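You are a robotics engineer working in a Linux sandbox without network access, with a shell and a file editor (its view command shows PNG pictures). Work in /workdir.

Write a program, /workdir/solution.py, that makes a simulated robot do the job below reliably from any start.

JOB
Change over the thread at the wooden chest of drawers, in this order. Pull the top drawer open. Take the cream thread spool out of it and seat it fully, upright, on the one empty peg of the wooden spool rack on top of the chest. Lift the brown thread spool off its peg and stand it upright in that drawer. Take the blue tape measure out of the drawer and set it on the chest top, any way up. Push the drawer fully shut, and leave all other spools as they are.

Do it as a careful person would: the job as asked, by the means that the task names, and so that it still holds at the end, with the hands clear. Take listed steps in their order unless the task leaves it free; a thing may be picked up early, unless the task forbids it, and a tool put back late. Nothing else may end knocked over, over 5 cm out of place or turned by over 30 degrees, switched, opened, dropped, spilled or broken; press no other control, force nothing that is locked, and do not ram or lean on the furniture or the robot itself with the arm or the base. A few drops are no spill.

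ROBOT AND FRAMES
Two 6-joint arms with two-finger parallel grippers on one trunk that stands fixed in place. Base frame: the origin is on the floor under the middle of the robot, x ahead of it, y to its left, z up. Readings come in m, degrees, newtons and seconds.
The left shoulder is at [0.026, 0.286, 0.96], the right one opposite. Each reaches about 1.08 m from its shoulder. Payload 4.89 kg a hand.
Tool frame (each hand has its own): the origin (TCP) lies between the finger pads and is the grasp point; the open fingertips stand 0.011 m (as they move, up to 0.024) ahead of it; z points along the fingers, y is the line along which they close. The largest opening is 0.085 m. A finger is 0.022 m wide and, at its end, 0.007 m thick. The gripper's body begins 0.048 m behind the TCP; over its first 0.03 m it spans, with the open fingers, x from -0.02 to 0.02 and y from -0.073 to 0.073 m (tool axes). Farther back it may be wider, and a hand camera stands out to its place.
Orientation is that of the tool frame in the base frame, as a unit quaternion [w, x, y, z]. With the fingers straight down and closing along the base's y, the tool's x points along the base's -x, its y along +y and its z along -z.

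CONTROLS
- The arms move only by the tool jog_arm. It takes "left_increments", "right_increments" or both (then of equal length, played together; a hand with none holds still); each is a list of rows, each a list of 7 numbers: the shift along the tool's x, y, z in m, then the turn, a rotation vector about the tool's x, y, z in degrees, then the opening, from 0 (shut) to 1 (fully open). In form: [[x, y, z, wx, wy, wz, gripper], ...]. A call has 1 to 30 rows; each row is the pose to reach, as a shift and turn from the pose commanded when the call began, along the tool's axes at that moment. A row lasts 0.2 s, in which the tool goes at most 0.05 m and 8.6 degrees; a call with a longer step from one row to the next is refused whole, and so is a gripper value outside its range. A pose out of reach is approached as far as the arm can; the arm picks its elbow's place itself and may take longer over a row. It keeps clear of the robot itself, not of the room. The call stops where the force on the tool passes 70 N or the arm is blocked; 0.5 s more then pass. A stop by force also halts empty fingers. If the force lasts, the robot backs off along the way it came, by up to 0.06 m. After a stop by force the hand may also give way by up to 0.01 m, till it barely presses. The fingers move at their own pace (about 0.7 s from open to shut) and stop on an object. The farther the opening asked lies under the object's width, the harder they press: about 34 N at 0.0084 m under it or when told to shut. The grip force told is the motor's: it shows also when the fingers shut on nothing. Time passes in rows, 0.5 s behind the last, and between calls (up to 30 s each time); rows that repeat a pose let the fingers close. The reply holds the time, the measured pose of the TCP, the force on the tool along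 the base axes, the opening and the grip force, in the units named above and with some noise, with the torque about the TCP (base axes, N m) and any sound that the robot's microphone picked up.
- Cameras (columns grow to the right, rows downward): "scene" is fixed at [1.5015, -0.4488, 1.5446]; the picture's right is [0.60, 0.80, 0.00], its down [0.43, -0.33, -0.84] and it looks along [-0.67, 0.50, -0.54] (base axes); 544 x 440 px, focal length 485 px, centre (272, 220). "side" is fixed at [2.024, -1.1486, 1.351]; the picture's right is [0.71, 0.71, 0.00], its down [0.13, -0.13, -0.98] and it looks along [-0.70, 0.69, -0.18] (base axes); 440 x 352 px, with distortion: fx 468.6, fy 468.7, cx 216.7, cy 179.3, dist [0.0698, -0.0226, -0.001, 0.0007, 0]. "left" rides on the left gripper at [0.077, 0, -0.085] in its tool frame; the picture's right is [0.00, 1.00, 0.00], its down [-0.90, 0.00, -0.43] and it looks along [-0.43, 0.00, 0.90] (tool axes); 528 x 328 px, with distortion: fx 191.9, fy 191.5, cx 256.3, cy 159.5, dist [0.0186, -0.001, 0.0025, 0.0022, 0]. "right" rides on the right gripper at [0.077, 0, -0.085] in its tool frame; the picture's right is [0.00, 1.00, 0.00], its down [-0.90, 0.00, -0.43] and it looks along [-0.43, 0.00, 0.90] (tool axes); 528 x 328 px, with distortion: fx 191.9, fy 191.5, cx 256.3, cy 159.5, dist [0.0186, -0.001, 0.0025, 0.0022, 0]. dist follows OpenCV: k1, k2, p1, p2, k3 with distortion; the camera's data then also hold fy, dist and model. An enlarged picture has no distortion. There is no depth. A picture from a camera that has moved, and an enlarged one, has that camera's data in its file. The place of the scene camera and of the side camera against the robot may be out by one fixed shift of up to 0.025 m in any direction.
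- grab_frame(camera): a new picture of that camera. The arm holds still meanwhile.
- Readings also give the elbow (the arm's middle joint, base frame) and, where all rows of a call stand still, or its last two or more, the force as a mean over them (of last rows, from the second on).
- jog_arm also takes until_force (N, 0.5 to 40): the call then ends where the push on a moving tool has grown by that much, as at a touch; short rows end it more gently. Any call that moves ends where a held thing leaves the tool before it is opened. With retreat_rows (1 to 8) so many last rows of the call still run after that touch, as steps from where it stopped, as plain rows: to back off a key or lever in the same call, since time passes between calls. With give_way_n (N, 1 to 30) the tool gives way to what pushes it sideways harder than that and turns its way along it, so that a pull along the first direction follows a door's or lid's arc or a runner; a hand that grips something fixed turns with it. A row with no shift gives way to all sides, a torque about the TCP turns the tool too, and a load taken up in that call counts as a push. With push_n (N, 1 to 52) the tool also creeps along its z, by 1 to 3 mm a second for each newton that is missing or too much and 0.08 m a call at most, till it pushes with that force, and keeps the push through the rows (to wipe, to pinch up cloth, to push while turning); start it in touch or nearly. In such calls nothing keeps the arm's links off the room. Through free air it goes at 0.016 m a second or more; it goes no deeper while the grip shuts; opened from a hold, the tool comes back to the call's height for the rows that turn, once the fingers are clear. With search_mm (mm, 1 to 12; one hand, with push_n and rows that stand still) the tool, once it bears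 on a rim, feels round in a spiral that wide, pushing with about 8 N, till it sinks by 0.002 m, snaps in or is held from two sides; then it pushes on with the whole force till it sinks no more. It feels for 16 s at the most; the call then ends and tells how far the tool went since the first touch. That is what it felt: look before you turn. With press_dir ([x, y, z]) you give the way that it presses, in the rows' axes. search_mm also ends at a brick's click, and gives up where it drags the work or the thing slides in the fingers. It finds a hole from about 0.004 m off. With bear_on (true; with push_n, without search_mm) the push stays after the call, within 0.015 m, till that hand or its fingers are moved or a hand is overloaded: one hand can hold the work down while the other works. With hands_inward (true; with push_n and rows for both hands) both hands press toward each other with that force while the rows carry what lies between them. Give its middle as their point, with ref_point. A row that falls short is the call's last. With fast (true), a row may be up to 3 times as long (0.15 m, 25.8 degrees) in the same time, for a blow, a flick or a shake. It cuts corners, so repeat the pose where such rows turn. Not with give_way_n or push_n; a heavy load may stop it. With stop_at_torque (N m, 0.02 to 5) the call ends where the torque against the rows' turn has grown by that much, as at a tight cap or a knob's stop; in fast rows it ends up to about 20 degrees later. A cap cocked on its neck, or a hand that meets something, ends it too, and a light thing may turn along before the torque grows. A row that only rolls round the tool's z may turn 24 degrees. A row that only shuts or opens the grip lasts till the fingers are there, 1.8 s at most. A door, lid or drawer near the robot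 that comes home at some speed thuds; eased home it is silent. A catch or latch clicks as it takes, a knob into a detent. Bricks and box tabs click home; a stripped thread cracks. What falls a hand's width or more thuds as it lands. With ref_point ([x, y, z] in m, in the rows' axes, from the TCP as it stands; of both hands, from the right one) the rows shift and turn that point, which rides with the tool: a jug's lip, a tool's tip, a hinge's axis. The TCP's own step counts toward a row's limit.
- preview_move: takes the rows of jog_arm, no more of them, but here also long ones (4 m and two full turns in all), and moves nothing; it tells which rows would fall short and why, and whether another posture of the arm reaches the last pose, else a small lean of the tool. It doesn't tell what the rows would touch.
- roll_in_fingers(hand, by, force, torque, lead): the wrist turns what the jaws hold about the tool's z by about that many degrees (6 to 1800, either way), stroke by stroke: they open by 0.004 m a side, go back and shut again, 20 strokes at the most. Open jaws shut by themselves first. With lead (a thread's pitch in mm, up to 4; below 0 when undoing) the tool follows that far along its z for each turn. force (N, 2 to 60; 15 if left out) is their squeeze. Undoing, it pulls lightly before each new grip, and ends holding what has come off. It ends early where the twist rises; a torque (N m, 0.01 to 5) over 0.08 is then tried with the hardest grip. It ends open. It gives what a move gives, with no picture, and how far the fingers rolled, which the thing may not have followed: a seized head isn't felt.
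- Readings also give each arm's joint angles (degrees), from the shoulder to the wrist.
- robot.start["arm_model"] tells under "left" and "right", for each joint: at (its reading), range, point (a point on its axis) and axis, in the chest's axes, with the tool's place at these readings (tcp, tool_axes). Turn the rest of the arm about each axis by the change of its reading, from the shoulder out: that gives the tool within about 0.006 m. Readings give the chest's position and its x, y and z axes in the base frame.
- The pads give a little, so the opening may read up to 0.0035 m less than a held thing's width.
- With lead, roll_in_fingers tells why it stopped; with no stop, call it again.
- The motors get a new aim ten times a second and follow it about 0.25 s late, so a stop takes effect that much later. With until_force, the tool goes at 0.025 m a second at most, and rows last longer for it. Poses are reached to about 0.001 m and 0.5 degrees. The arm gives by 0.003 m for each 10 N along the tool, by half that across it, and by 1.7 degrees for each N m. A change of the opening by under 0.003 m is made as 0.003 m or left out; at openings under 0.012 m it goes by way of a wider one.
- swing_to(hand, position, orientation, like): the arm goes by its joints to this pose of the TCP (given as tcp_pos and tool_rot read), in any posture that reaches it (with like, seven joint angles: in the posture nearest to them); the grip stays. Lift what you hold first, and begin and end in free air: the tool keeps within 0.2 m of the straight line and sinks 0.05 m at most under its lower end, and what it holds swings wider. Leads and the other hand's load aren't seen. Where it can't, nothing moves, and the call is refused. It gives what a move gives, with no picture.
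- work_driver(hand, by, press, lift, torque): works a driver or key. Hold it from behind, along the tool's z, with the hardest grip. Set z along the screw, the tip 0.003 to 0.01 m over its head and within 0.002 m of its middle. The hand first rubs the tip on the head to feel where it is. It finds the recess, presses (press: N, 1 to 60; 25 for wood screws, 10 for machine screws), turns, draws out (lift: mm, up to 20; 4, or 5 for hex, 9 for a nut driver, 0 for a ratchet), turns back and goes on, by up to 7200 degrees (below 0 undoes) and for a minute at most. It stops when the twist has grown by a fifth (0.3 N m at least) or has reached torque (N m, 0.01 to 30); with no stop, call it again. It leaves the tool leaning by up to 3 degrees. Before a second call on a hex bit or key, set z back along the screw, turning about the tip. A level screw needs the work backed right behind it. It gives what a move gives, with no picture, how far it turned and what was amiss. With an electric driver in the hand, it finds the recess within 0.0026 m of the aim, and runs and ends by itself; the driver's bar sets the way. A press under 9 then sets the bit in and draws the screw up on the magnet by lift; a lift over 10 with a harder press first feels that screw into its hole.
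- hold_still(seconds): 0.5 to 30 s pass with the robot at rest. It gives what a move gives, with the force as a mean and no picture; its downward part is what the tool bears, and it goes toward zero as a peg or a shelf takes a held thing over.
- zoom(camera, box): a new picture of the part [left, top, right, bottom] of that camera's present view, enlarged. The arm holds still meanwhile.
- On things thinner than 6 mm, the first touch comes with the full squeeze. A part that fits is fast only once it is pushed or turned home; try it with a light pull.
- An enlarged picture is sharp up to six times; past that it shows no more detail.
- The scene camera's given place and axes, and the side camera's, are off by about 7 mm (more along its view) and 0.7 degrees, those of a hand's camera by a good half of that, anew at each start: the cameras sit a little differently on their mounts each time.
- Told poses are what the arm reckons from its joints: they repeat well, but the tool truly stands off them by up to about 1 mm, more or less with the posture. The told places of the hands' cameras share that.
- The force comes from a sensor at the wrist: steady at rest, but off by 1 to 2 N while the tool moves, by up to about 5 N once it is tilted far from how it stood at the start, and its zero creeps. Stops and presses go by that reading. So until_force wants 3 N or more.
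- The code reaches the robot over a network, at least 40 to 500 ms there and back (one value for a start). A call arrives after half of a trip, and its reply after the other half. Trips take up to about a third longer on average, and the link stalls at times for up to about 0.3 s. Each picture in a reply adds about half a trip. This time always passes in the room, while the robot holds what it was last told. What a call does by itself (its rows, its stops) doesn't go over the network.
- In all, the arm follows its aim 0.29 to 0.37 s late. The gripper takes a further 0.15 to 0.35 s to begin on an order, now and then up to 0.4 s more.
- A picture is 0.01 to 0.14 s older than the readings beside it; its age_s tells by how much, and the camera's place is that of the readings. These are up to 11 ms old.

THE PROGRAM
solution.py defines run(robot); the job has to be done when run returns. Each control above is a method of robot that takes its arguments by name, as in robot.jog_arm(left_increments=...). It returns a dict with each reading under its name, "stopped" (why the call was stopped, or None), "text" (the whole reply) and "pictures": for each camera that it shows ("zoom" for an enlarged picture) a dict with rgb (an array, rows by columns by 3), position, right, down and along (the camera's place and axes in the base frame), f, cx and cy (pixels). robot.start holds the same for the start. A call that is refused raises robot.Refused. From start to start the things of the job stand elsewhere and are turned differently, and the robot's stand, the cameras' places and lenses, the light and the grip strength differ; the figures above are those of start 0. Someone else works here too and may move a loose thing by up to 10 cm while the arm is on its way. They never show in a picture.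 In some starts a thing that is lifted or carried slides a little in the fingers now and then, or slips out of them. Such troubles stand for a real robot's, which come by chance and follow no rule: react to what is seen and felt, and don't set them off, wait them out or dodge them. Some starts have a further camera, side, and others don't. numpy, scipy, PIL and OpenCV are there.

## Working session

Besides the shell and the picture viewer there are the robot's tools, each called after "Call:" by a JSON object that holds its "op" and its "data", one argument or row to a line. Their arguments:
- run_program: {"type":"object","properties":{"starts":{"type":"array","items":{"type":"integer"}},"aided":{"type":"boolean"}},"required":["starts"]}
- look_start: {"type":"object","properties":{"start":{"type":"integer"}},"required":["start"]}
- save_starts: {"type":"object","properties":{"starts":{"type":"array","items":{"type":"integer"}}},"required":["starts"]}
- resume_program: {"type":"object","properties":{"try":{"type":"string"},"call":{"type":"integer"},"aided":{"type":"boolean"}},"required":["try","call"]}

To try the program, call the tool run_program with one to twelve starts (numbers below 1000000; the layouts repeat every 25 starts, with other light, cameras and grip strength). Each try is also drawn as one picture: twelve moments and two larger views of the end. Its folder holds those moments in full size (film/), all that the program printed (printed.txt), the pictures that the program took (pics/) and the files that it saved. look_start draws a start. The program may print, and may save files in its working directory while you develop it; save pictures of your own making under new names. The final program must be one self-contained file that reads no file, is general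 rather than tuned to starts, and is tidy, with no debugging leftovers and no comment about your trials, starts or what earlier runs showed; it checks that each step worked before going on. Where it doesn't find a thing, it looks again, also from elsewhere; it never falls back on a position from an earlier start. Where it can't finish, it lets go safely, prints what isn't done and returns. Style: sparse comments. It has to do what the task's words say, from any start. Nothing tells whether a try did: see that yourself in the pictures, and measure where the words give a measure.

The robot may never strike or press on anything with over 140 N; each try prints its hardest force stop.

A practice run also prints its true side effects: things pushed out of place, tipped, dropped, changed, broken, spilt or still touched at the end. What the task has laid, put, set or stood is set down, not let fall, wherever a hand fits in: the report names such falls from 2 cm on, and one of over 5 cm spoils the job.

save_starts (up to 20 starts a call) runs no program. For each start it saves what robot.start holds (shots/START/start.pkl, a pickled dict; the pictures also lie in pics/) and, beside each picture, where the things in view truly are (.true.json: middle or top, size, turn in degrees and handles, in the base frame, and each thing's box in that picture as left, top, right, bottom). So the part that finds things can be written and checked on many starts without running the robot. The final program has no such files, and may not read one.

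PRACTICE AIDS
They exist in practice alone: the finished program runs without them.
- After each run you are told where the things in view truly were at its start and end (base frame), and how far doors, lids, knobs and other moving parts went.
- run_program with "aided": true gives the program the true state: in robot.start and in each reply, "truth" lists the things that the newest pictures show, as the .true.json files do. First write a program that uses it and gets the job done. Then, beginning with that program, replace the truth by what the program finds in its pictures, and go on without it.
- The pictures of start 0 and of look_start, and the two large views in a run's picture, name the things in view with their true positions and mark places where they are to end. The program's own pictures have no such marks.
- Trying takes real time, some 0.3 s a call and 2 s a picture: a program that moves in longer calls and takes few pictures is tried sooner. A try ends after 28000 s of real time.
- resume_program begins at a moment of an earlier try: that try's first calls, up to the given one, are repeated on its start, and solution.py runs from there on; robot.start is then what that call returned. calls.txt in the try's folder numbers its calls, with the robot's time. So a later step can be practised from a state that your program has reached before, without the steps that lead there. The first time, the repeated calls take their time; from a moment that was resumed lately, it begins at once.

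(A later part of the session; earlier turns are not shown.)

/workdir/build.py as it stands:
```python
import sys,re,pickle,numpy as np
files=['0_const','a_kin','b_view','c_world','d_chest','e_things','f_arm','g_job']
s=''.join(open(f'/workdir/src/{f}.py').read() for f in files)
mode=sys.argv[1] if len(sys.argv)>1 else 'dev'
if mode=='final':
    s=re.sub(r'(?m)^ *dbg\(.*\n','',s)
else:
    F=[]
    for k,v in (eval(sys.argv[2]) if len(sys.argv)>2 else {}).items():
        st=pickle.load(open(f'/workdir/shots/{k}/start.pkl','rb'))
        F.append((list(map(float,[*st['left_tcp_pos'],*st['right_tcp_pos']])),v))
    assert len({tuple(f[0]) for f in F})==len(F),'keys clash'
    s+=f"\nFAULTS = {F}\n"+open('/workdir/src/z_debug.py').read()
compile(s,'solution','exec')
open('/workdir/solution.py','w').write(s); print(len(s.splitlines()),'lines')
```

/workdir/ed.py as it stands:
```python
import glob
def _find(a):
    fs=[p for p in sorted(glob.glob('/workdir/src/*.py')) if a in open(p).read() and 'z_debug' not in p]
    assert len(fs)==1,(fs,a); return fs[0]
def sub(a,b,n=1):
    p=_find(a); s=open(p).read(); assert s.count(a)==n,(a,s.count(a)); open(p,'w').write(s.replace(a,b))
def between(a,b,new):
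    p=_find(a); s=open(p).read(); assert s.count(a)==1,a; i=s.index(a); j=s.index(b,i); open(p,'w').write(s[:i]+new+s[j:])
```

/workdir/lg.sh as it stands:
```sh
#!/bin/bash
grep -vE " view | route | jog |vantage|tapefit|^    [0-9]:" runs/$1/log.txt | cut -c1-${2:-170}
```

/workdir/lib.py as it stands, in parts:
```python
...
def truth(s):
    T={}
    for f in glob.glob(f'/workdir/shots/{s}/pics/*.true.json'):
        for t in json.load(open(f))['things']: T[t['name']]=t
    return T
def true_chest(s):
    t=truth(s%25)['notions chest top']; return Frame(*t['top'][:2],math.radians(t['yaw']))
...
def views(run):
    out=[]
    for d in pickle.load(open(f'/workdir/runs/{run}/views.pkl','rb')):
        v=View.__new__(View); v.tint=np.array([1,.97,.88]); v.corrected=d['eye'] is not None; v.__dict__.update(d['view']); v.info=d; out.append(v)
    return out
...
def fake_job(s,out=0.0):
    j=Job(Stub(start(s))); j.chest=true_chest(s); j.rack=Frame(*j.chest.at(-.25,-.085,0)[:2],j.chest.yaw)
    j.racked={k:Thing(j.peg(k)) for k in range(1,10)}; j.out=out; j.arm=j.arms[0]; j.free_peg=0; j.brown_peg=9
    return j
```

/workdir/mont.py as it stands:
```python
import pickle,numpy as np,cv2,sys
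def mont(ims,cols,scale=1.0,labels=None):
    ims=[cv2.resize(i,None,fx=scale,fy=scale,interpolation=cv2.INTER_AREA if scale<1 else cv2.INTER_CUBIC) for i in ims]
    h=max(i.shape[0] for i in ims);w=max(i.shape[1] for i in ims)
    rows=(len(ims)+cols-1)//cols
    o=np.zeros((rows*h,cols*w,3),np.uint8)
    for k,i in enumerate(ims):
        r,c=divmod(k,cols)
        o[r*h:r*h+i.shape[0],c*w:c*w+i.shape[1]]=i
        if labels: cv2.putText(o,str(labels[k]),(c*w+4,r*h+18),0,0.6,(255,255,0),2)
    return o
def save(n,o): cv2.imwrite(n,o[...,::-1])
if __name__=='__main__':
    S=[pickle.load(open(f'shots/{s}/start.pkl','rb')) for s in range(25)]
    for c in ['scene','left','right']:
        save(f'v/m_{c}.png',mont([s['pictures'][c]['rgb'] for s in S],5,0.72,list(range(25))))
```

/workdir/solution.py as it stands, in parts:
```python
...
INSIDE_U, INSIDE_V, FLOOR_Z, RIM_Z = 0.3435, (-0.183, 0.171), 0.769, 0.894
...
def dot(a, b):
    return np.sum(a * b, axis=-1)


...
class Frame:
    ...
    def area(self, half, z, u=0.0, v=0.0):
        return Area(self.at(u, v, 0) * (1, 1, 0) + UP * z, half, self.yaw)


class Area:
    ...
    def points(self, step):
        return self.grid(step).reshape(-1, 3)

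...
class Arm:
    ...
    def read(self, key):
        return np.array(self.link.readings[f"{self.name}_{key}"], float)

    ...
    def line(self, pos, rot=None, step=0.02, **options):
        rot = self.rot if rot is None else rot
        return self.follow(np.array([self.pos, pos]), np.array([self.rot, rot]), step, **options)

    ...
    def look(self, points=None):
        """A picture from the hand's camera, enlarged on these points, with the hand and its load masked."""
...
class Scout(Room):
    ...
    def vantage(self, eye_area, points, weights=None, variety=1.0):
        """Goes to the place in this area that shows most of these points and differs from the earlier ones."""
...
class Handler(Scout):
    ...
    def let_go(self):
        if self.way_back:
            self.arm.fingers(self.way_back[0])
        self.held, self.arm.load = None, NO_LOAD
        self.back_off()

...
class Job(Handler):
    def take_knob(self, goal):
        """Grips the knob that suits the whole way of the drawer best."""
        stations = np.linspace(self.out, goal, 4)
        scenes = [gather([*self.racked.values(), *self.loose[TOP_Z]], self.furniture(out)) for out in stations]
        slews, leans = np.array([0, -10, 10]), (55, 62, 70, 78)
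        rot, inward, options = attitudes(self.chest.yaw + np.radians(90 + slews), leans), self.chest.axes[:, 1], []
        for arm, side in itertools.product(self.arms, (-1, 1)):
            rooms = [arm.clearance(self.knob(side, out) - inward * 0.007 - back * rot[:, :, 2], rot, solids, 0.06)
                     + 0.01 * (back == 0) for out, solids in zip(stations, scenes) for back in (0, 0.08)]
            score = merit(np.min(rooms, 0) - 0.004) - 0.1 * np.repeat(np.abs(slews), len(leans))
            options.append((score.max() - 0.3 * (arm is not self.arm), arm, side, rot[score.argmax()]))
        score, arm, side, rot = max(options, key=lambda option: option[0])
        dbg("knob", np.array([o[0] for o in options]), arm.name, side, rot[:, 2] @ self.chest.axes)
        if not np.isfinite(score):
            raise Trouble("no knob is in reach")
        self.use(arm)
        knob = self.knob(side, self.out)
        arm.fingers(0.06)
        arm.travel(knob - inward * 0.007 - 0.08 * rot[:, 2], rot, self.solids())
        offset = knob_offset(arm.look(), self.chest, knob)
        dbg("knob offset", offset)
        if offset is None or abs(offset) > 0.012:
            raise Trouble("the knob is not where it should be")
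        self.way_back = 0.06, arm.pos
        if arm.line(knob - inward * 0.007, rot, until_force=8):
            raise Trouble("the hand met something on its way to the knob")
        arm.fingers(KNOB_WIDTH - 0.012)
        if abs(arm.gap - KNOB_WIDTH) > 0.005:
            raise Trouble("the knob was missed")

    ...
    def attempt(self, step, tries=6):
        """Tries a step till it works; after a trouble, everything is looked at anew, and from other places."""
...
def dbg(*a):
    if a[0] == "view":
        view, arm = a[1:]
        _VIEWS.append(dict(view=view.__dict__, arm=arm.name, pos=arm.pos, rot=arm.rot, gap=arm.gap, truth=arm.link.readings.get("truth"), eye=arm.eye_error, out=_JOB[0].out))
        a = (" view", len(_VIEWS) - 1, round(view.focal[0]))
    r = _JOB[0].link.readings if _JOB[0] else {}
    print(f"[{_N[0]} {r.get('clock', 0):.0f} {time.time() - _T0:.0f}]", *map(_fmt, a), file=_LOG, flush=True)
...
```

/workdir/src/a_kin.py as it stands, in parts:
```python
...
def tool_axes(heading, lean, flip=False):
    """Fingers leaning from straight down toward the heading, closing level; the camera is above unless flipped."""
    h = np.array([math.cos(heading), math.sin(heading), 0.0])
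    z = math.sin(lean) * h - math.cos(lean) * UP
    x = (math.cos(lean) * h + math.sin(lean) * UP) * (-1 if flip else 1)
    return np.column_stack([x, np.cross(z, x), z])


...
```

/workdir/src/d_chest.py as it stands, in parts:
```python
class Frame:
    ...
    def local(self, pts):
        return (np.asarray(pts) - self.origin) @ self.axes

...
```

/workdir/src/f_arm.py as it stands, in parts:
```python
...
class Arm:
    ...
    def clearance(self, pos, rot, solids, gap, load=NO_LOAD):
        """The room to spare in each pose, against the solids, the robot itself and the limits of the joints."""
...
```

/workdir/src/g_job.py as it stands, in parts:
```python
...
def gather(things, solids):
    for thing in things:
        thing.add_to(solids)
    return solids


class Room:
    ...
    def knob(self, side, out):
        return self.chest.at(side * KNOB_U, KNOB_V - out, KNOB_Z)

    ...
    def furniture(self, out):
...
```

View /workdir/v/a.png

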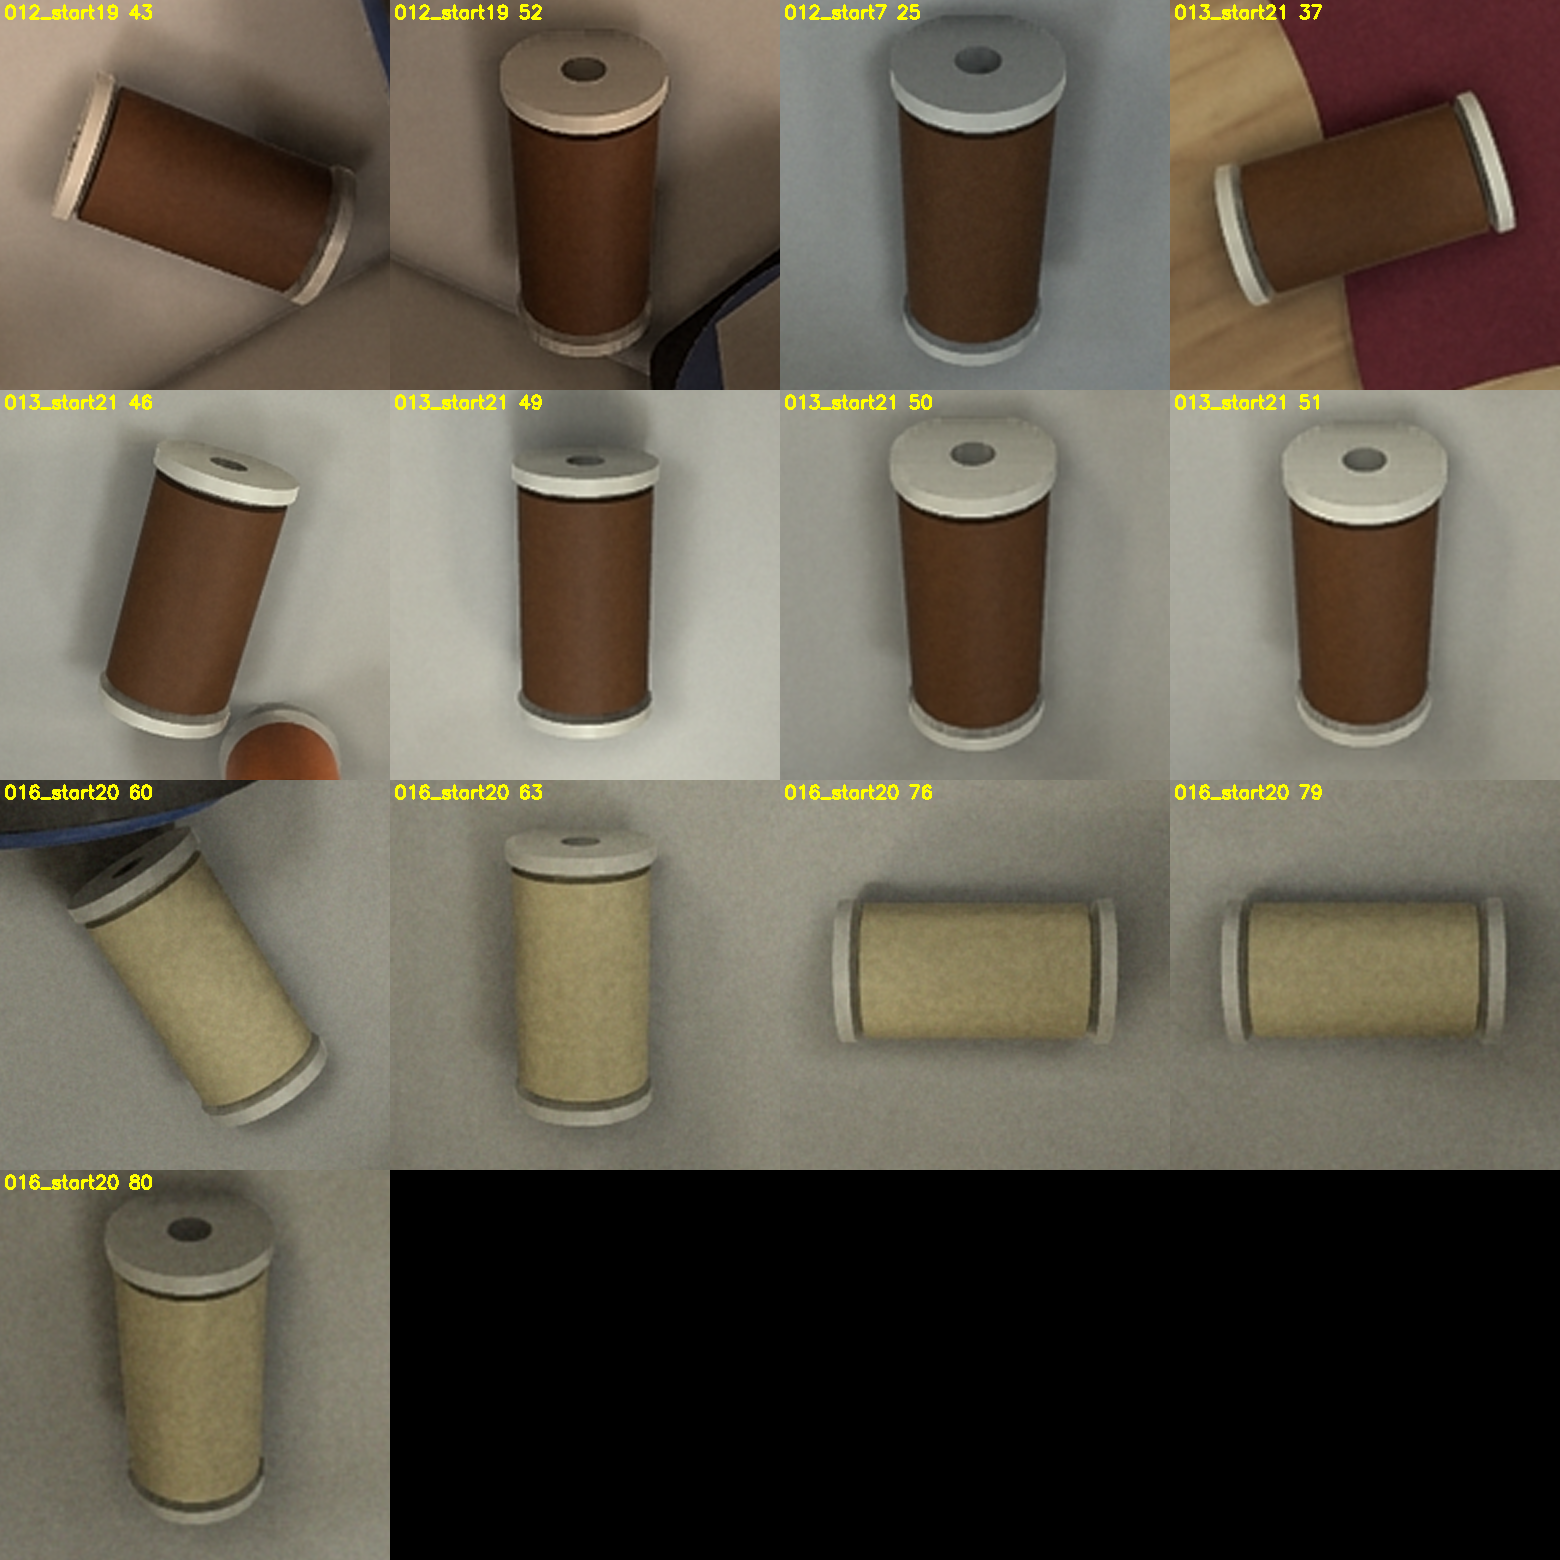

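```bash
cd /workdir && ls runs/006_start24 runs/006_start24/film runs/003_start24 runs/004_start24; cat runs/006_start24/printed.txt | head -20; ./lg.sh 006_start24 200 | tail -30; python3 - <<'E'
from lib import *
for k,t in truth(24).items(): print(k, {a:b for a,b in t.items() if a not in('name','box')})
E
```

```text
runs/003_start24:
pics

runs/004_start24:
calls.txt
film
film.png
pics
printed.txt
solution.py

runs/006_start24:
calls.txt
film
film.png
log.txt
pics
pics.pkl
printed.txt
solution.py

runs/006_start24/film:
00_0s.png
01_6s.png
02_6s.png
03_12s.png
04_17s.png
05_22s.png
06_22s.png
07_28s.png
08_34s.png
09_39s.png
10_39s.png
11_40s.png
go [ 0.304 -0.83   1.209] [0.3041, -0.8298, 1.2094] [0.1, 0.4, 0.3] 0.0853 None []
go [ 0.475 -0.759  1.16 ] [0.4751, -0.7597, 1.16] [-0.4, -0.4, -0.4] 0.0853 None []
go [ 0.601 -0.57   1.16 ] [0.5763, -0.6054, 1.1604] [-0.2, -0.8, -0.8] 0.0853 None []
go [ 0.601 -0.57   0.878] [0.576, -0.6058, 1.1584] [0.1, -0.6, -0.4] 0.0853 None []
go [ 0.601 -0.658  0.831] [0.576, -0.6058, 1.1585] [-0.1, -0.4, -0.2] 0.0684 None []
go [ 0.601 -0.658  0.831] [0.6002, -0.6555, 0.8641] [-0.6, 1.7, 2.1] 0.0 stopped in row 9 (right hand): the force on the tool passed its limit at 70 N (the readings are from after the stop); the comma
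go [ 0.601 -0.558  0.831] [0.6008, -0.587, 0.8638] [1.3, 3.2, 0.6] 0.0 stopped in row 10 (right hand): the force on the tool passed its limit at 77 N (the readings are from after the stop); the comman
go [ 0.601 -0.538  0.831] [0.6006, -0.5838, 0.8635] [-1.9, 9.0, 5.4] 0.0 stopped in row 2 (right hand): the force on the tool changed by as much as was asked; the commanded pose now lies on the row's 
go [ 0.601 -0.588  0.864] [0.6004, -0.5865, 0.8647] [-2.7, 12.7, 7.0] 0.0 None []
go [ 0.6   -0.586  0.865] [0.6007, -0.5912, 0.862] [0.4, -0.5, -0.8] 0.0684 None []
go [ 0.601 -0.547  0.885] [0.6018, -0.5876, 0.8614] [14.5, -4.5, -18.3] 0.084 None []
go [ 0.602 -0.588  1.061] [0.6769, -0.6544, 0.9097] [-1.1, 3.9, -7.7] 0.0853 stopped in row 5 (right hand): the force on the tool passed its limit at 94 N (the readings are from after the stop); the c
go [ 0.55  -0.475  1.08 ] [0.5456, -0.4735, 1.0761] [0.4, -0.3, -0.5] 0.0853 None []
go [ 0.65  -0.495  1.05 ] [0.6498, -0.4945, 1.0479] [-0.3, -0.4, 0.1] 0.0853 None []
go [ 0.55  -0.545  1.08 ] [0.5502, -0.546, 1.0799] [0.5, -0.2, -0.9] 0.0853 None []
go [ 0.65  -0.695  1.12 ] [0.6485, -0.696, 1.1207] [0.1, -0.2, -0.3] 0.0853 None []
go [ 0.65  -0.695  1.12 ] [0.6504, -0.6947, 1.1203] [0.3, -0.3, -1.2] 0.0853 None []
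go [ 0.65  -0.695  1.1  ] [0.6496, -0.6945, 1.0997] [-0.2, -0.3, 0.2] 0.0853 None []
top notions chest drawer {'centre': [0.4, -0.828, 0.81], 'handles': [[0.601, -0.658, 0.831], [0.199, -0.658, 0.831]], 'moves': 'slides', 'axis': [0.0, 1.0, 0.0], 'now': 0.0, 'shut_open': [0.0, 0.343]}
free peg {'top': [0.673, -0.706, 0.962], 'size': [0.032, 0.032], 'yaw': -180.0}
thread spool {'centre': [0.627, -0.914, 0.989], 'size': [0.029, 0.029, 0.054], 'yaw': -180.0, 'tilt': 0, 'foot_top_z': [0.962, 1.016]}
notions chest top {'top': [0.4, -0.895, 0.95], 'size': [0.788, 0.438], 'yaw': -180.0}
measuring jug {'centre': [0.2, -0.895, 1.022], 'size': [0.173, 0.12, 0.145], 'yaw': -180.0, 'tilt': 0, 'foot_top_z': [0.95, 1.095], 'handles': [[0.12, -0.895, 1.03]]}
fabric offcut {'centre': [0.407, -0.891, 0.951], 'corners': [[0.309, -1.013, 0.955], [0.514, -1.028, 0.95], [0.523, -0.775, 0.952], [0.318, -0.761, 0.951]], 'top_z': 0.955, 'own_corners': [[0.514, -1.028, 0.95], [0.523, -0.775, 0.952], [0.318, -0.761, 0.951], [0.309, -1.013, 0.955]], 'lies_open': 1.0}
```

```bash
cd /workdir && python3 - <<'E'
from lib import *
import os,re
for run in sorted(os.listdir('runs')):
    if run[:3] not in ('014','015','016','012','013'): continue
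    s=int(run.split('start')[1]); c=true_chest(s)
    try: V=pickle.load(open(f'runs/{run}/views.pkl','rb'))
    except Exception as e: continue
    got={}
    for d in V:
        if d['out']>0.3:
            for t in d['truth'] or []:
                if ('cream' in t['name'] or 'tape' in t['name']) and t['name'] not in got:
                    p=t.get('middle') or t.get('top'); got[t['name']]=(c.local(np.array(p))[:2].round(3), round((t.get('yaw',0)-math.degrees(c.yaw)+90)%180-90))
    print(run,got)
E
```

```text
Traceback (most recent call last):
  File "<stdin>", line 13, in <module>
  File "d_chest", line 14, in local
    def true_chest(s):
                    ^^
TypeError: unsupported operand type(s) for -: 'NoneType' and 'float'
```

```bash
cd /workdir && cat > t42.py <<'E'
from lib import *
import os,re
for run in sorted(os.listdir('runs')):
    if run[:3] not in ('014','015','016','012','013'): continue
    s=int(run.split('start')[1]); c=true_chest(s)
    try: V=pickle.load(open(f'runs/{run}/views.pkl','rb'))
    except Exception as e: continue
    got={}
    for d in V:
        if d['out']>0.3:
            for t in d['truth'] or []:
                p=t.get('centre')
                if p and p[2]<0.85 and 'drawer' not in t['name'] and t['name'] not in got and abs(t['size'][2]-0.043)>0.003:
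                    got[t['name']]=(c.local(np.array(p))[:2].round(3), round((t.get('yaw',0)-math.degrees(c.yaw)+90)%180-90))
    print(run,got)
E
python3 t42.py
```

```text
012_start11 {'tape measure': (array([-0.11 , -0.474]), -77), 'thread spool': (array([-0.173, -0.476]), 38)}
012_start19 {'thread spool': (array([-0.092, -0.49 ]), 40), 'tape measure': (array([-0.164, -0.482]), 79)}
012_start6 {'thread spool': (array([-0.151, -0.452]), 81), 'tape measure': (array([-0.295, -0.317]), -76)}
012_start7 {'thread spool': (array([-0.192, -0.258]), 79), 'tape measure': (array([-0.296, -0.482]), 32)}
013_start10 {'thread spool': (array([-0.235, -0.324]), -1), 'tape measure': (array([-0.286, -0.403]), 16)}
013_start12 {'thread spool': (array([-0.177, -0.325]), -39), 'tape measure': (array([-0.044, -0.474]), -84)}
013_start13 {'tape measure': (array([-0.318, -0.307]), -87), 'thread spool': (array([-0.164, -0.474]), -30)}
013_start14 {'thread spool': (array([-0.226, -0.467]), -11), 'tape measure': (array([-0.265, -0.39 ]), 39)}
013_start21 {'tape measure': (array([-0.209, -0.458]), -23), 'thread spool': (array([-0.094, -0.492]), -68)}
013_start6 {'thread spool': (array([-0.151, -0.452]), 81), 'tape measure': (array([-0.295, -0.317]), -76)}
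013_start7 {'thread spool': (array([-0.192, -0.265]), 79), 'tape measure': (array([-0.296, -0.489]), 32)}
013_start9 {'thread spool': (array([-0.04 , -0.321]), 51), 'tape measure': (array([-0.126, -0.334]), 46)}
014_start0 {'thread spool': (array([-0.206, -0.281]), 71), 'tape measure': (array([-0.155, -0.464]), -23)}
014_start1 {'thread spool': (array([-0.13, -0.33]), 79), 'tape measure': (array([-0.221, -0.449]), -3)}
014_start13 {'tape measure': (array([-0.318, -0.307]), -87), 'thread spool': (array([-0.164, -0.474]), -30)}
014_start2 {'thread spool': (array([-0.243, -0.309]), 76), 'tape measure': (array([-0.276, -0.413]), 54)}
014_start3 {'thread spool': (array([-0.15 , -0.368]), -8), 'tape measure': (array([-0.197, -0.286]), 68)}
014_start4 {'thread spool': (array([-0.049, -0.483]), -83), 'tape measure': (array([-0.26 , -0.372]), -59)}
014_start5 {'thread spool': (array([-0.245, -0.296]), 8), 'tape measure': (array([-0.277, -0.39 ]), -15)}
014_start7 {'thread spool': (array([-0.192, -0.265]), 79), 'tape measure': (array([-0.296, -0.489]), 32)}
015_start13 {'tape measure': (array([-0.318, -0.307]), -87), 'thread spool': (array([-0.164, -0.474]), -30)}
015_start15 {'thread spool': (array([-0.16 , -0.255]), -34), 'tape measure': (array([-0.145, -0.326]), 26)}
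015_start16 {'thread spool': (array([-0.153, -0.472]), 39), 'tape measure': (array([-0.225, -0.298]), -56)}
015_start17 {'thread spool': (array([-0.259, -0.287]), -66), 'tape measure': (array([-0.3  , -0.397]), -59)}
015_start18 {'thread spool': (array([-0.32 , -0.458]), 50), 'tape measure': (array([-0.288, -0.338]), 41)}
015_start20 {'thread spool': (array([-0.19 , -0.469]), 86), 'tape measure': (array([-0.163, -0.325]), 54)}
015_start22 {'thread spool': (array([-0.287, -0.368]), 5), 'tape measure': (array([-0.213, -0.47 ]), -51)}
015_start23 {'thread spool': (array([-0.274, -0.38 ]), 72), 'tape measure': (array([-0.294, -0.315]), 0)}
015_start4 {'thread spool': (array([-0.049, -0.483]), -83), 'tape measure': (array([-0.26 , -0.372]), -59)}
015_start8 {'thread spool': (array([-0.107, -0.354]), 2), 'tape measure': (array([-0.255, -0.46 ]), 12)}
016_start1 {'thread spool': (array([-0.13, -0.33]), 79), 'tape measure': (array([-0.221, -0.449]), -3)}
016_start16 {'thread spool': (array([-0.153, -0.472]), 39), 'tape measure': (array([-0.225, -0.298]), -56)}
016_start17 {'thread spool': (array([-0.259, -0.287]), -66), 'tape measure': (array([-0.3  , -0.397]), -59)}
016_start18 {'thread spool': (array([-0.32 , -0.458]), 50), 'tape measure': (array([-0.288, -0.338]), 41)}
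016_start20 {'thread spool': (array([-0.19 , -0.469]), 86), 'tape measure': (array([-0.163, -0.325]), 54)}
016_start8 {'thread spool': (array([-0.107, -0.354]), 2), 'tape measure': (array([-0.255, -0.46 ]), 12)}
```

View /workdir/runs/006_start24/film.png

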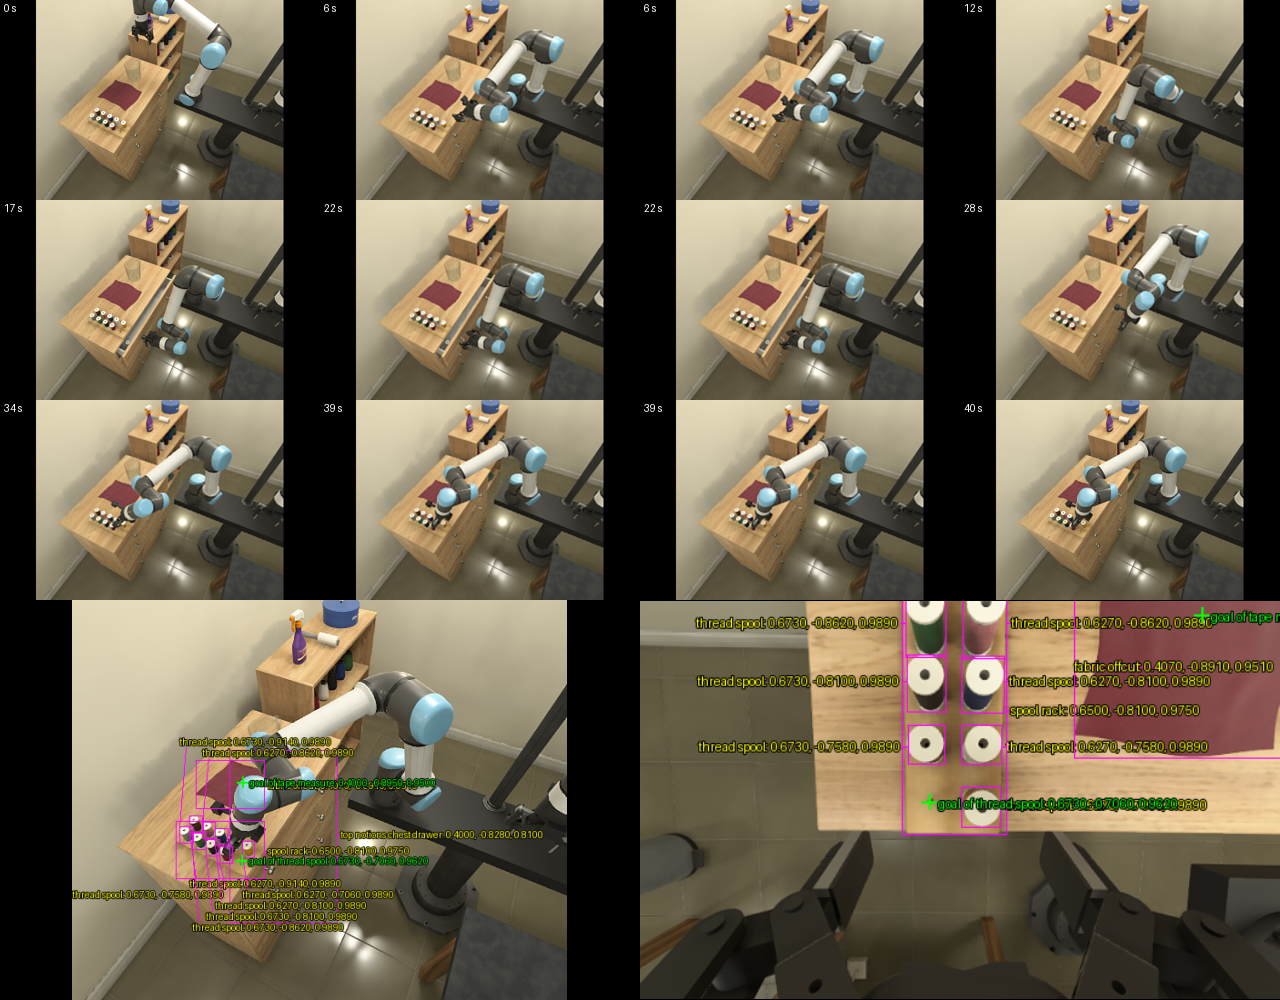

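```bash
cd /workdir && cat > t43.py <<'E'
from lib import *
j=fake_job(24); arm=j.arms[1]; inward=j.chest.axes[:,1]
for side in (-1,1):
  print('side',side)
  for flip in (False,True):
    print(' flip',flip)
    for slew in (-40,-30,-20,-10,0,10,20,30,40):
        row=[]
        for lean in (20,35,45,55,62,70,78,90):
            rot=tool_axes(j.chest.yaw+math.radians(90+slew),math.radians(lean),flip)
            r=min(arm.clearance(j.knob(side,out)-inward*.007-back*rot[:,2],rot,gather(j.racked.values(),j.furniture(out)),0.06)[0]+0.01*(back==0) for out in (0,.06,.125) for back in (0,.08))
            row.append(r)
        print('  ',slew,np.array(row))
E
python3 t43.py
```

```text
side -1
 flip False
   -40 [-0.0143 -0.003  -0.0231 -0.0544 -0.0718 -0.0904 -0.093  -0.0767]
   -30 [-0.0143 -0.0043 -0.0241 -0.0591 -0.0825 -0.1057 -0.1163 -0.0935]
   -20 [-0.0143 -0.0053 -0.0226 -0.0599 -0.0823 -0.1052 -0.1253 -0.1079]
   -10 [-0.0143 -0.0058 -0.0058 -0.0443 -0.0694 -0.0984 -0.1271 -0.1219]
   0 [-0.018  -0.006   0.0043 -0.0072 -0.0235 -0.0567 -0.0786 -0.0664]
   10 [-0.0253 -0.0059  0.0058 -0.0065 -0.0247 -0.0559 -0.0776 -0.071 ]
   20 [-0.0263 -0.0055  0.0089 -0.0027 -0.0221 -0.0501 -0.0528 -0.0502]
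   30 [-0.0263 -0.0048 -0.0041  0.0041 -0.0024 -0.0137 -0.036  -0.0502]
   40 [-0.0263 -0.0073 -0.0187 -0.0073  0.0003  0.0011 -0.0295 -0.078 ]
 flip True
   -40 [-0.0022  0.0026  0.0015  0.001  -0.0029 -0.007  -0.0135 -0.0502]
   -30 [-0.0018  0.0058  0.0047 -0.0029 -0.0084 -0.0188 -0.033  -0.0502]
   -20 [-0.0011  0.0101  0.0047 -0.0061 -0.0123 -0.0303 -0.0473 -0.0502]
   -10 [ 0.      0.0154  0.0043 -0.0073 -0.0141 -0.0423 -0.0699 -0.0535]
   0 [ 0.0015  0.0161  0.0043 -0.0072 -0.023  -0.0567 -0.0786 -0.1045]
   10 [ 0.      0.0154  0.0058 -0.0065 -0.0247 -0.0559 -0.0776 -0.116 ]
   20 [-0.0011  0.0094  0.0089 -0.0027 -0.0221 -0.0501 -0.0528 -0.1356]
   30 [-0.0018  0.0014 -0.0041  0.0041 -0.0024 -0.0137 -0.036  -0.112 ]
   40 [-0.0022 -0.0073 -0.0187 -0.0073  0.0003  0.0011 -0.0295 -0.078 ]
side 1
 flip False
   -40 [-0.0285 -0.0189 -0.0208 -0.0598 -0.0805 -0.1016 -0.1262 -0.0917]
   -30 [-0.0477 -0.0416 -0.0389 -0.0526 -0.0799 -0.1057 -0.1081 -0.1143]
   -20 [-0.0707 -0.067  -0.0667 -0.0598 -0.0754 -0.0971 -0.1271 -0.0871]
   -10 [-0.0929 -0.0977 -0.0977 -0.0837 -0.0828 -0.1316 -0.1665 -0.1113]
   0 [-0.1344 -0.0977 -0.3925 -0.2821 -0.1077 -0.1448 -0.1437 -0.0597]
   10 [-0.1477 -0.2632 -0.4115 -0.4102 -0.2812 -0.1335 -0.1363 -0.0709]
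   20 [-0.1436 -0.2635 -0.4088 -0.4115 -0.3063 -0.1728 -0.095  -0.0851]
   30 [-0.1363 -0.26   -0.4121 -0.3727 -0.4229 -0.3449 -0.2363 -0.0502]
   40 [-0.1248 -0.2444 -0.414  -0.2955 -0.4241 -0.4148 -0.3785 -0.3772]
 flip True
   -40 [-0.0285 -0.0189 -0.0123 -0.0062 -0.0116 -0.0274 -0.0357 -0.0502]
   -30 [-0.0477 -0.0416 -0.0389 -0.0303 -0.0223 -0.0471 -0.0984 -0.0502]
   -20 [-0.0707 -0.067  -0.0667 -0.0522 -0.0388 -0.0332 -0.1007 -0.1492]
   -10 [-0.1164 -0.0977 -0.0977 -0.0837 -0.0685 -0.1471 -0.1665 -0.1497]
   0 [-0.2156 -0.0977 -0.3925 -0.2821 -0.1077 -0.1448 -0.1437 -0.1431]
   10 [-0.1477 -0.2632 -0.4115 -0.4102 -0.2812 -0.1335 -0.1282 -0.0666]
   20 [-0.1436 -0.2635 -0.4088 -0.4115 -0.3063 -0.1728 -0.095  -0.1515]
   30 [-0.1363 -0.26   -0.4121 -0.3727 -0.4229 -0.3449 -0.2363 -0.0502]
   40 [-0.1248 -0.2444 -0.414  -0.2955 -0.4241 -0.4148 -0.3785 -0.3772]
```

```bash
cd /workdir && cp -r src old/src_v4 && cat > e3.py <<'E'
from ed import *
sub('''        slews, leans = np.array([0, -10, 10]), (55, 62, 70, 78)
''','''        slews, leans = np.array([0, -10, 10, -20, 20]), (45, 55, 62, 70, 78)
''')
E
python3 e3.py; cat > x2.py <<'E'

def _run(robot):
    job = Job(robot)
    job.attempt(job.find_chest, 2); job.attempt(job.find_pegs, 2)
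    job.take_knob(0.122)
    arm = job.arm; outward = -job.chest.axes[:, 1]; shut = arm.pos
    arm.line(shut + outward * 0.115, arm.rot, step=0.006, until_force=30, give_way_n=10)
    dbg("pulled", dot(arm.pos - shut, outward), arm.read("contact_force"))
    arm.line(shut + outward * 0.15, arm.rot, step=0.001, until_force=10)
    dbg("pulled", dot(arm.pos - shut, outward), arm.read("contact_force"))
    job.out = dot(arm.pos - shut, outward)
    job.way_back = (0.06, arm.pos - 0.08 * arm.rot[:, 2])
    job.let_go()
    pts = job.chest.area((0.16, 0.1), FLOOR_Z + 0.04, u=-0.17, v=-0.2).points(0.04)
    for v, z in ((-0.27, 1.15), (-0.36, 1.08), (-0.42, 1.03), (-0.40, 1.0)):
        try:
            job.vantage(job.chest.area((0.12, 0.005), z, u=-0.18, v=v), pts)
            arm.look(); arm.look(pts)
            for t in job.link.readings.get("truth") or []:
                p = t.get("centre")
                if p and p[2] < 0.9: dbg(t["name"], job.chest.local(np.array(p)), t.get("size"), t.get("yaw"), t.get("now"))
        except Trouble as e:
            dbg("no", e)
E
python3 build.py dev && cat x2.py >> solution.py
```

```text
1695 lines
```

Call:
{"op": "run_program", "data": {
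  "starts": [24],
  "aided": true
}}

```text
start 24: the program ran to its end; ended at 114 s after 43 calls; force stops 0; side effects: spool cream was dragged, not carried; picture: runs/018_start24/film.png
truly, at the start (base frame, m): top notions chest drawer middle [0.4, -0.828, 0.81], slid to 0.0 (shut 0.0, open 0.343); free peg top [0.673, -0.706, 0.962], turned -180.0 degrees; thread spool middle [0.627, -0.914, 0.989], turned -180.0 degrees; notions chest top top [0.4, -0.895, 0.95], turned -180.0 degrees; measuring jug middle [0.2, -0.895, 1.022], turned -180.0 degrees; fabric offcut middle [0.407, -0.891, 0.951], its own corners [[0.514, -1.028, 0.95], [0.523, -0.775, 0.952], [0.318, -0.761, 0.951], [0.309, -1.013, 0.955]], 100% lying open
truly, at the end (base frame, m): top notions chest drawer middle [0.4, -0.696, 0.81], slid to 0.1318 (shut 0.0, open 0.343); thread spool middle [0.668, -0.621, 0.796], turned 36.0 degrees; free peg top [0.673, -0.706, 0.962], turned -180.0 degrees; thread spool middle [0.627, -0.914, 0.989], turned -180.0 degrees; notions chest top top [0.4, -0.895, 0.95], turned -180.0 degrees; thread spool middle [0.627, -0.706, 0.989], turned -180.0 degrees; silk reel middle [0.6, -0.707, 0.791], turned 90.0 degrees; thread spool middle [0.673, -0.758, 0.989], turned -180.0 degrees; thread spool middle [0.627, -0.758, 0.989], turned -180.0 degrees; silk reel middle [0.5, -0.707, 0.791], turned 90.0 degrees; spool rack middle [0.65, -0.81, 0.975], turned -180.0 degrees; thread spool middle [0.673, -0.81, 0.989], turned -180.0 degrees; thread spool middle [0.627, -0.81, 0.989], turned -180.0 degrees; thread spool middle [0.673, -0.862, 0.989], turned -180.0 degrees; thread spool middle [0.627, -0.862, 0.989], turned -180.0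 degrees
truly, parts that move: top notions chest drawer slides from 0 (shut) to 343 (open) mm: 0 at the start, 0 to 131.8 on the way, 131.8 at the end; second notions chest drawer slides from 0 (shut) to 343 (open) mm: 0 at the start, 0 to 0 on the way, 0 at the end
```

```bash
cd /workdir && ./lg.sh 018_start24 200 | tail -50; python3 - <<'E'
from lib import *
V=views('018_start24'); print(len(V))
save('v/a.png',mont([v.rgb for v in V[-8:]],2,1.3))
E
```

```text
[1 0 8] rough F(0.3979,-0.8815,180.00) F(0.6443,-0.8003,179.98)
[6 14 30] overview F(0.3981,-0.8940,181.00) F(0.6573,-0.8111,179.45)
[13 32 57] calibrated right None
[17 42 78] calibrated right [-0.0034  0.0026  0.002   0.0013  0.0052 -0.001 ]
[17 42 78] rack F(0.6498,-0.8099,179.97) [0.794  0.7728 0.6733] 
[17 42 79] chest F(0.3990,-0.8952,180.15) [92, 204]
[17 42 79] pegs {0} 9 0.0622 0.1755
[17 42 79] knob [  -inf   -inf -8.773   -inf] right -1 [-0.2418  0.6645 -0.7071]
[21 60 103] knob offset -0.0007
[24 72 127] pulled 0.1105 [ -4.8 -14.    0.9]
[26 79 148] pulled 0.1327 [ 0.2 -1.7 -1.2]
[32 88 164] top notions chest drawer [-0.0016 -0.1992  0.81  ] None None 0.1318
[32 88 164] thread spool [-0.2698 -0.2735  0.796 ] [0.029, 0.029, 0.054] 36.0000 None
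[32 88 164] silk reel [-0.2015 -0.1876  0.791 ] [0.028, 0.028, 0.043] 90.0000 None
[32 88 164] silk reel [-0.1015 -0.1879  0.791 ] [0.028, 0.028, 0.043] 90.0000 None
[36 98 183] top notions chest drawer [-0.0016 -0.1992  0.81  ] None None 0.1318
[36 98 183] thread spool [-0.2698 -0.2735  0.796 ] [0.029, 0.029, 0.054] 36.0000 None
[36 98 183] tape measure [-0.2824 -0.1414  0.803 ] [0.072, 0.032, 0.067] -129.0000 None
[36 98 183] silk reel [-0.0015 -0.1882  0.791 ] [0.028, 0.028, 0.043] 90.0000 None
[36 98 183] silk reel [-0.1015 -0.1879  0.791 ] [0.028, 0.028, 0.043] 90.0000 None
[36 98 183] silk reel [ 0.0985 -0.1884  0.791 ] [0.028, 0.028, 0.043] 90.0000 None
[36 98 183] silk reel [-0.2015 -0.1876  0.791 ] [0.028, 0.028, 0.043] 90.0000 None
[40 109 201] top notions chest drawer [-0.0016 -0.1992  0.81  ] None None 0.1318
[40 109 201] tape measure [-0.2824 -0.1414  0.803 ] [0.072, 0.032, 0.067] -129.0000 None
[40 109 201] silk reel [-0.2015 -0.1876  0.791 ] [0.028, 0.028, 0.043] 90.0000 None
[40 109 201] silk reel [-0.1015 -0.1879  0.791 ] [0.028, 0.028, 0.043] 90.0000 None
[40 109 201] silk reel [-0.0015 -0.1882  0.791 ] [0.028, 0.028, 0.043] 90.0000 None
[43 113 208] top notions chest drawer [-0.0016 -0.1992  0.81  ] None None 0.1318
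18
```

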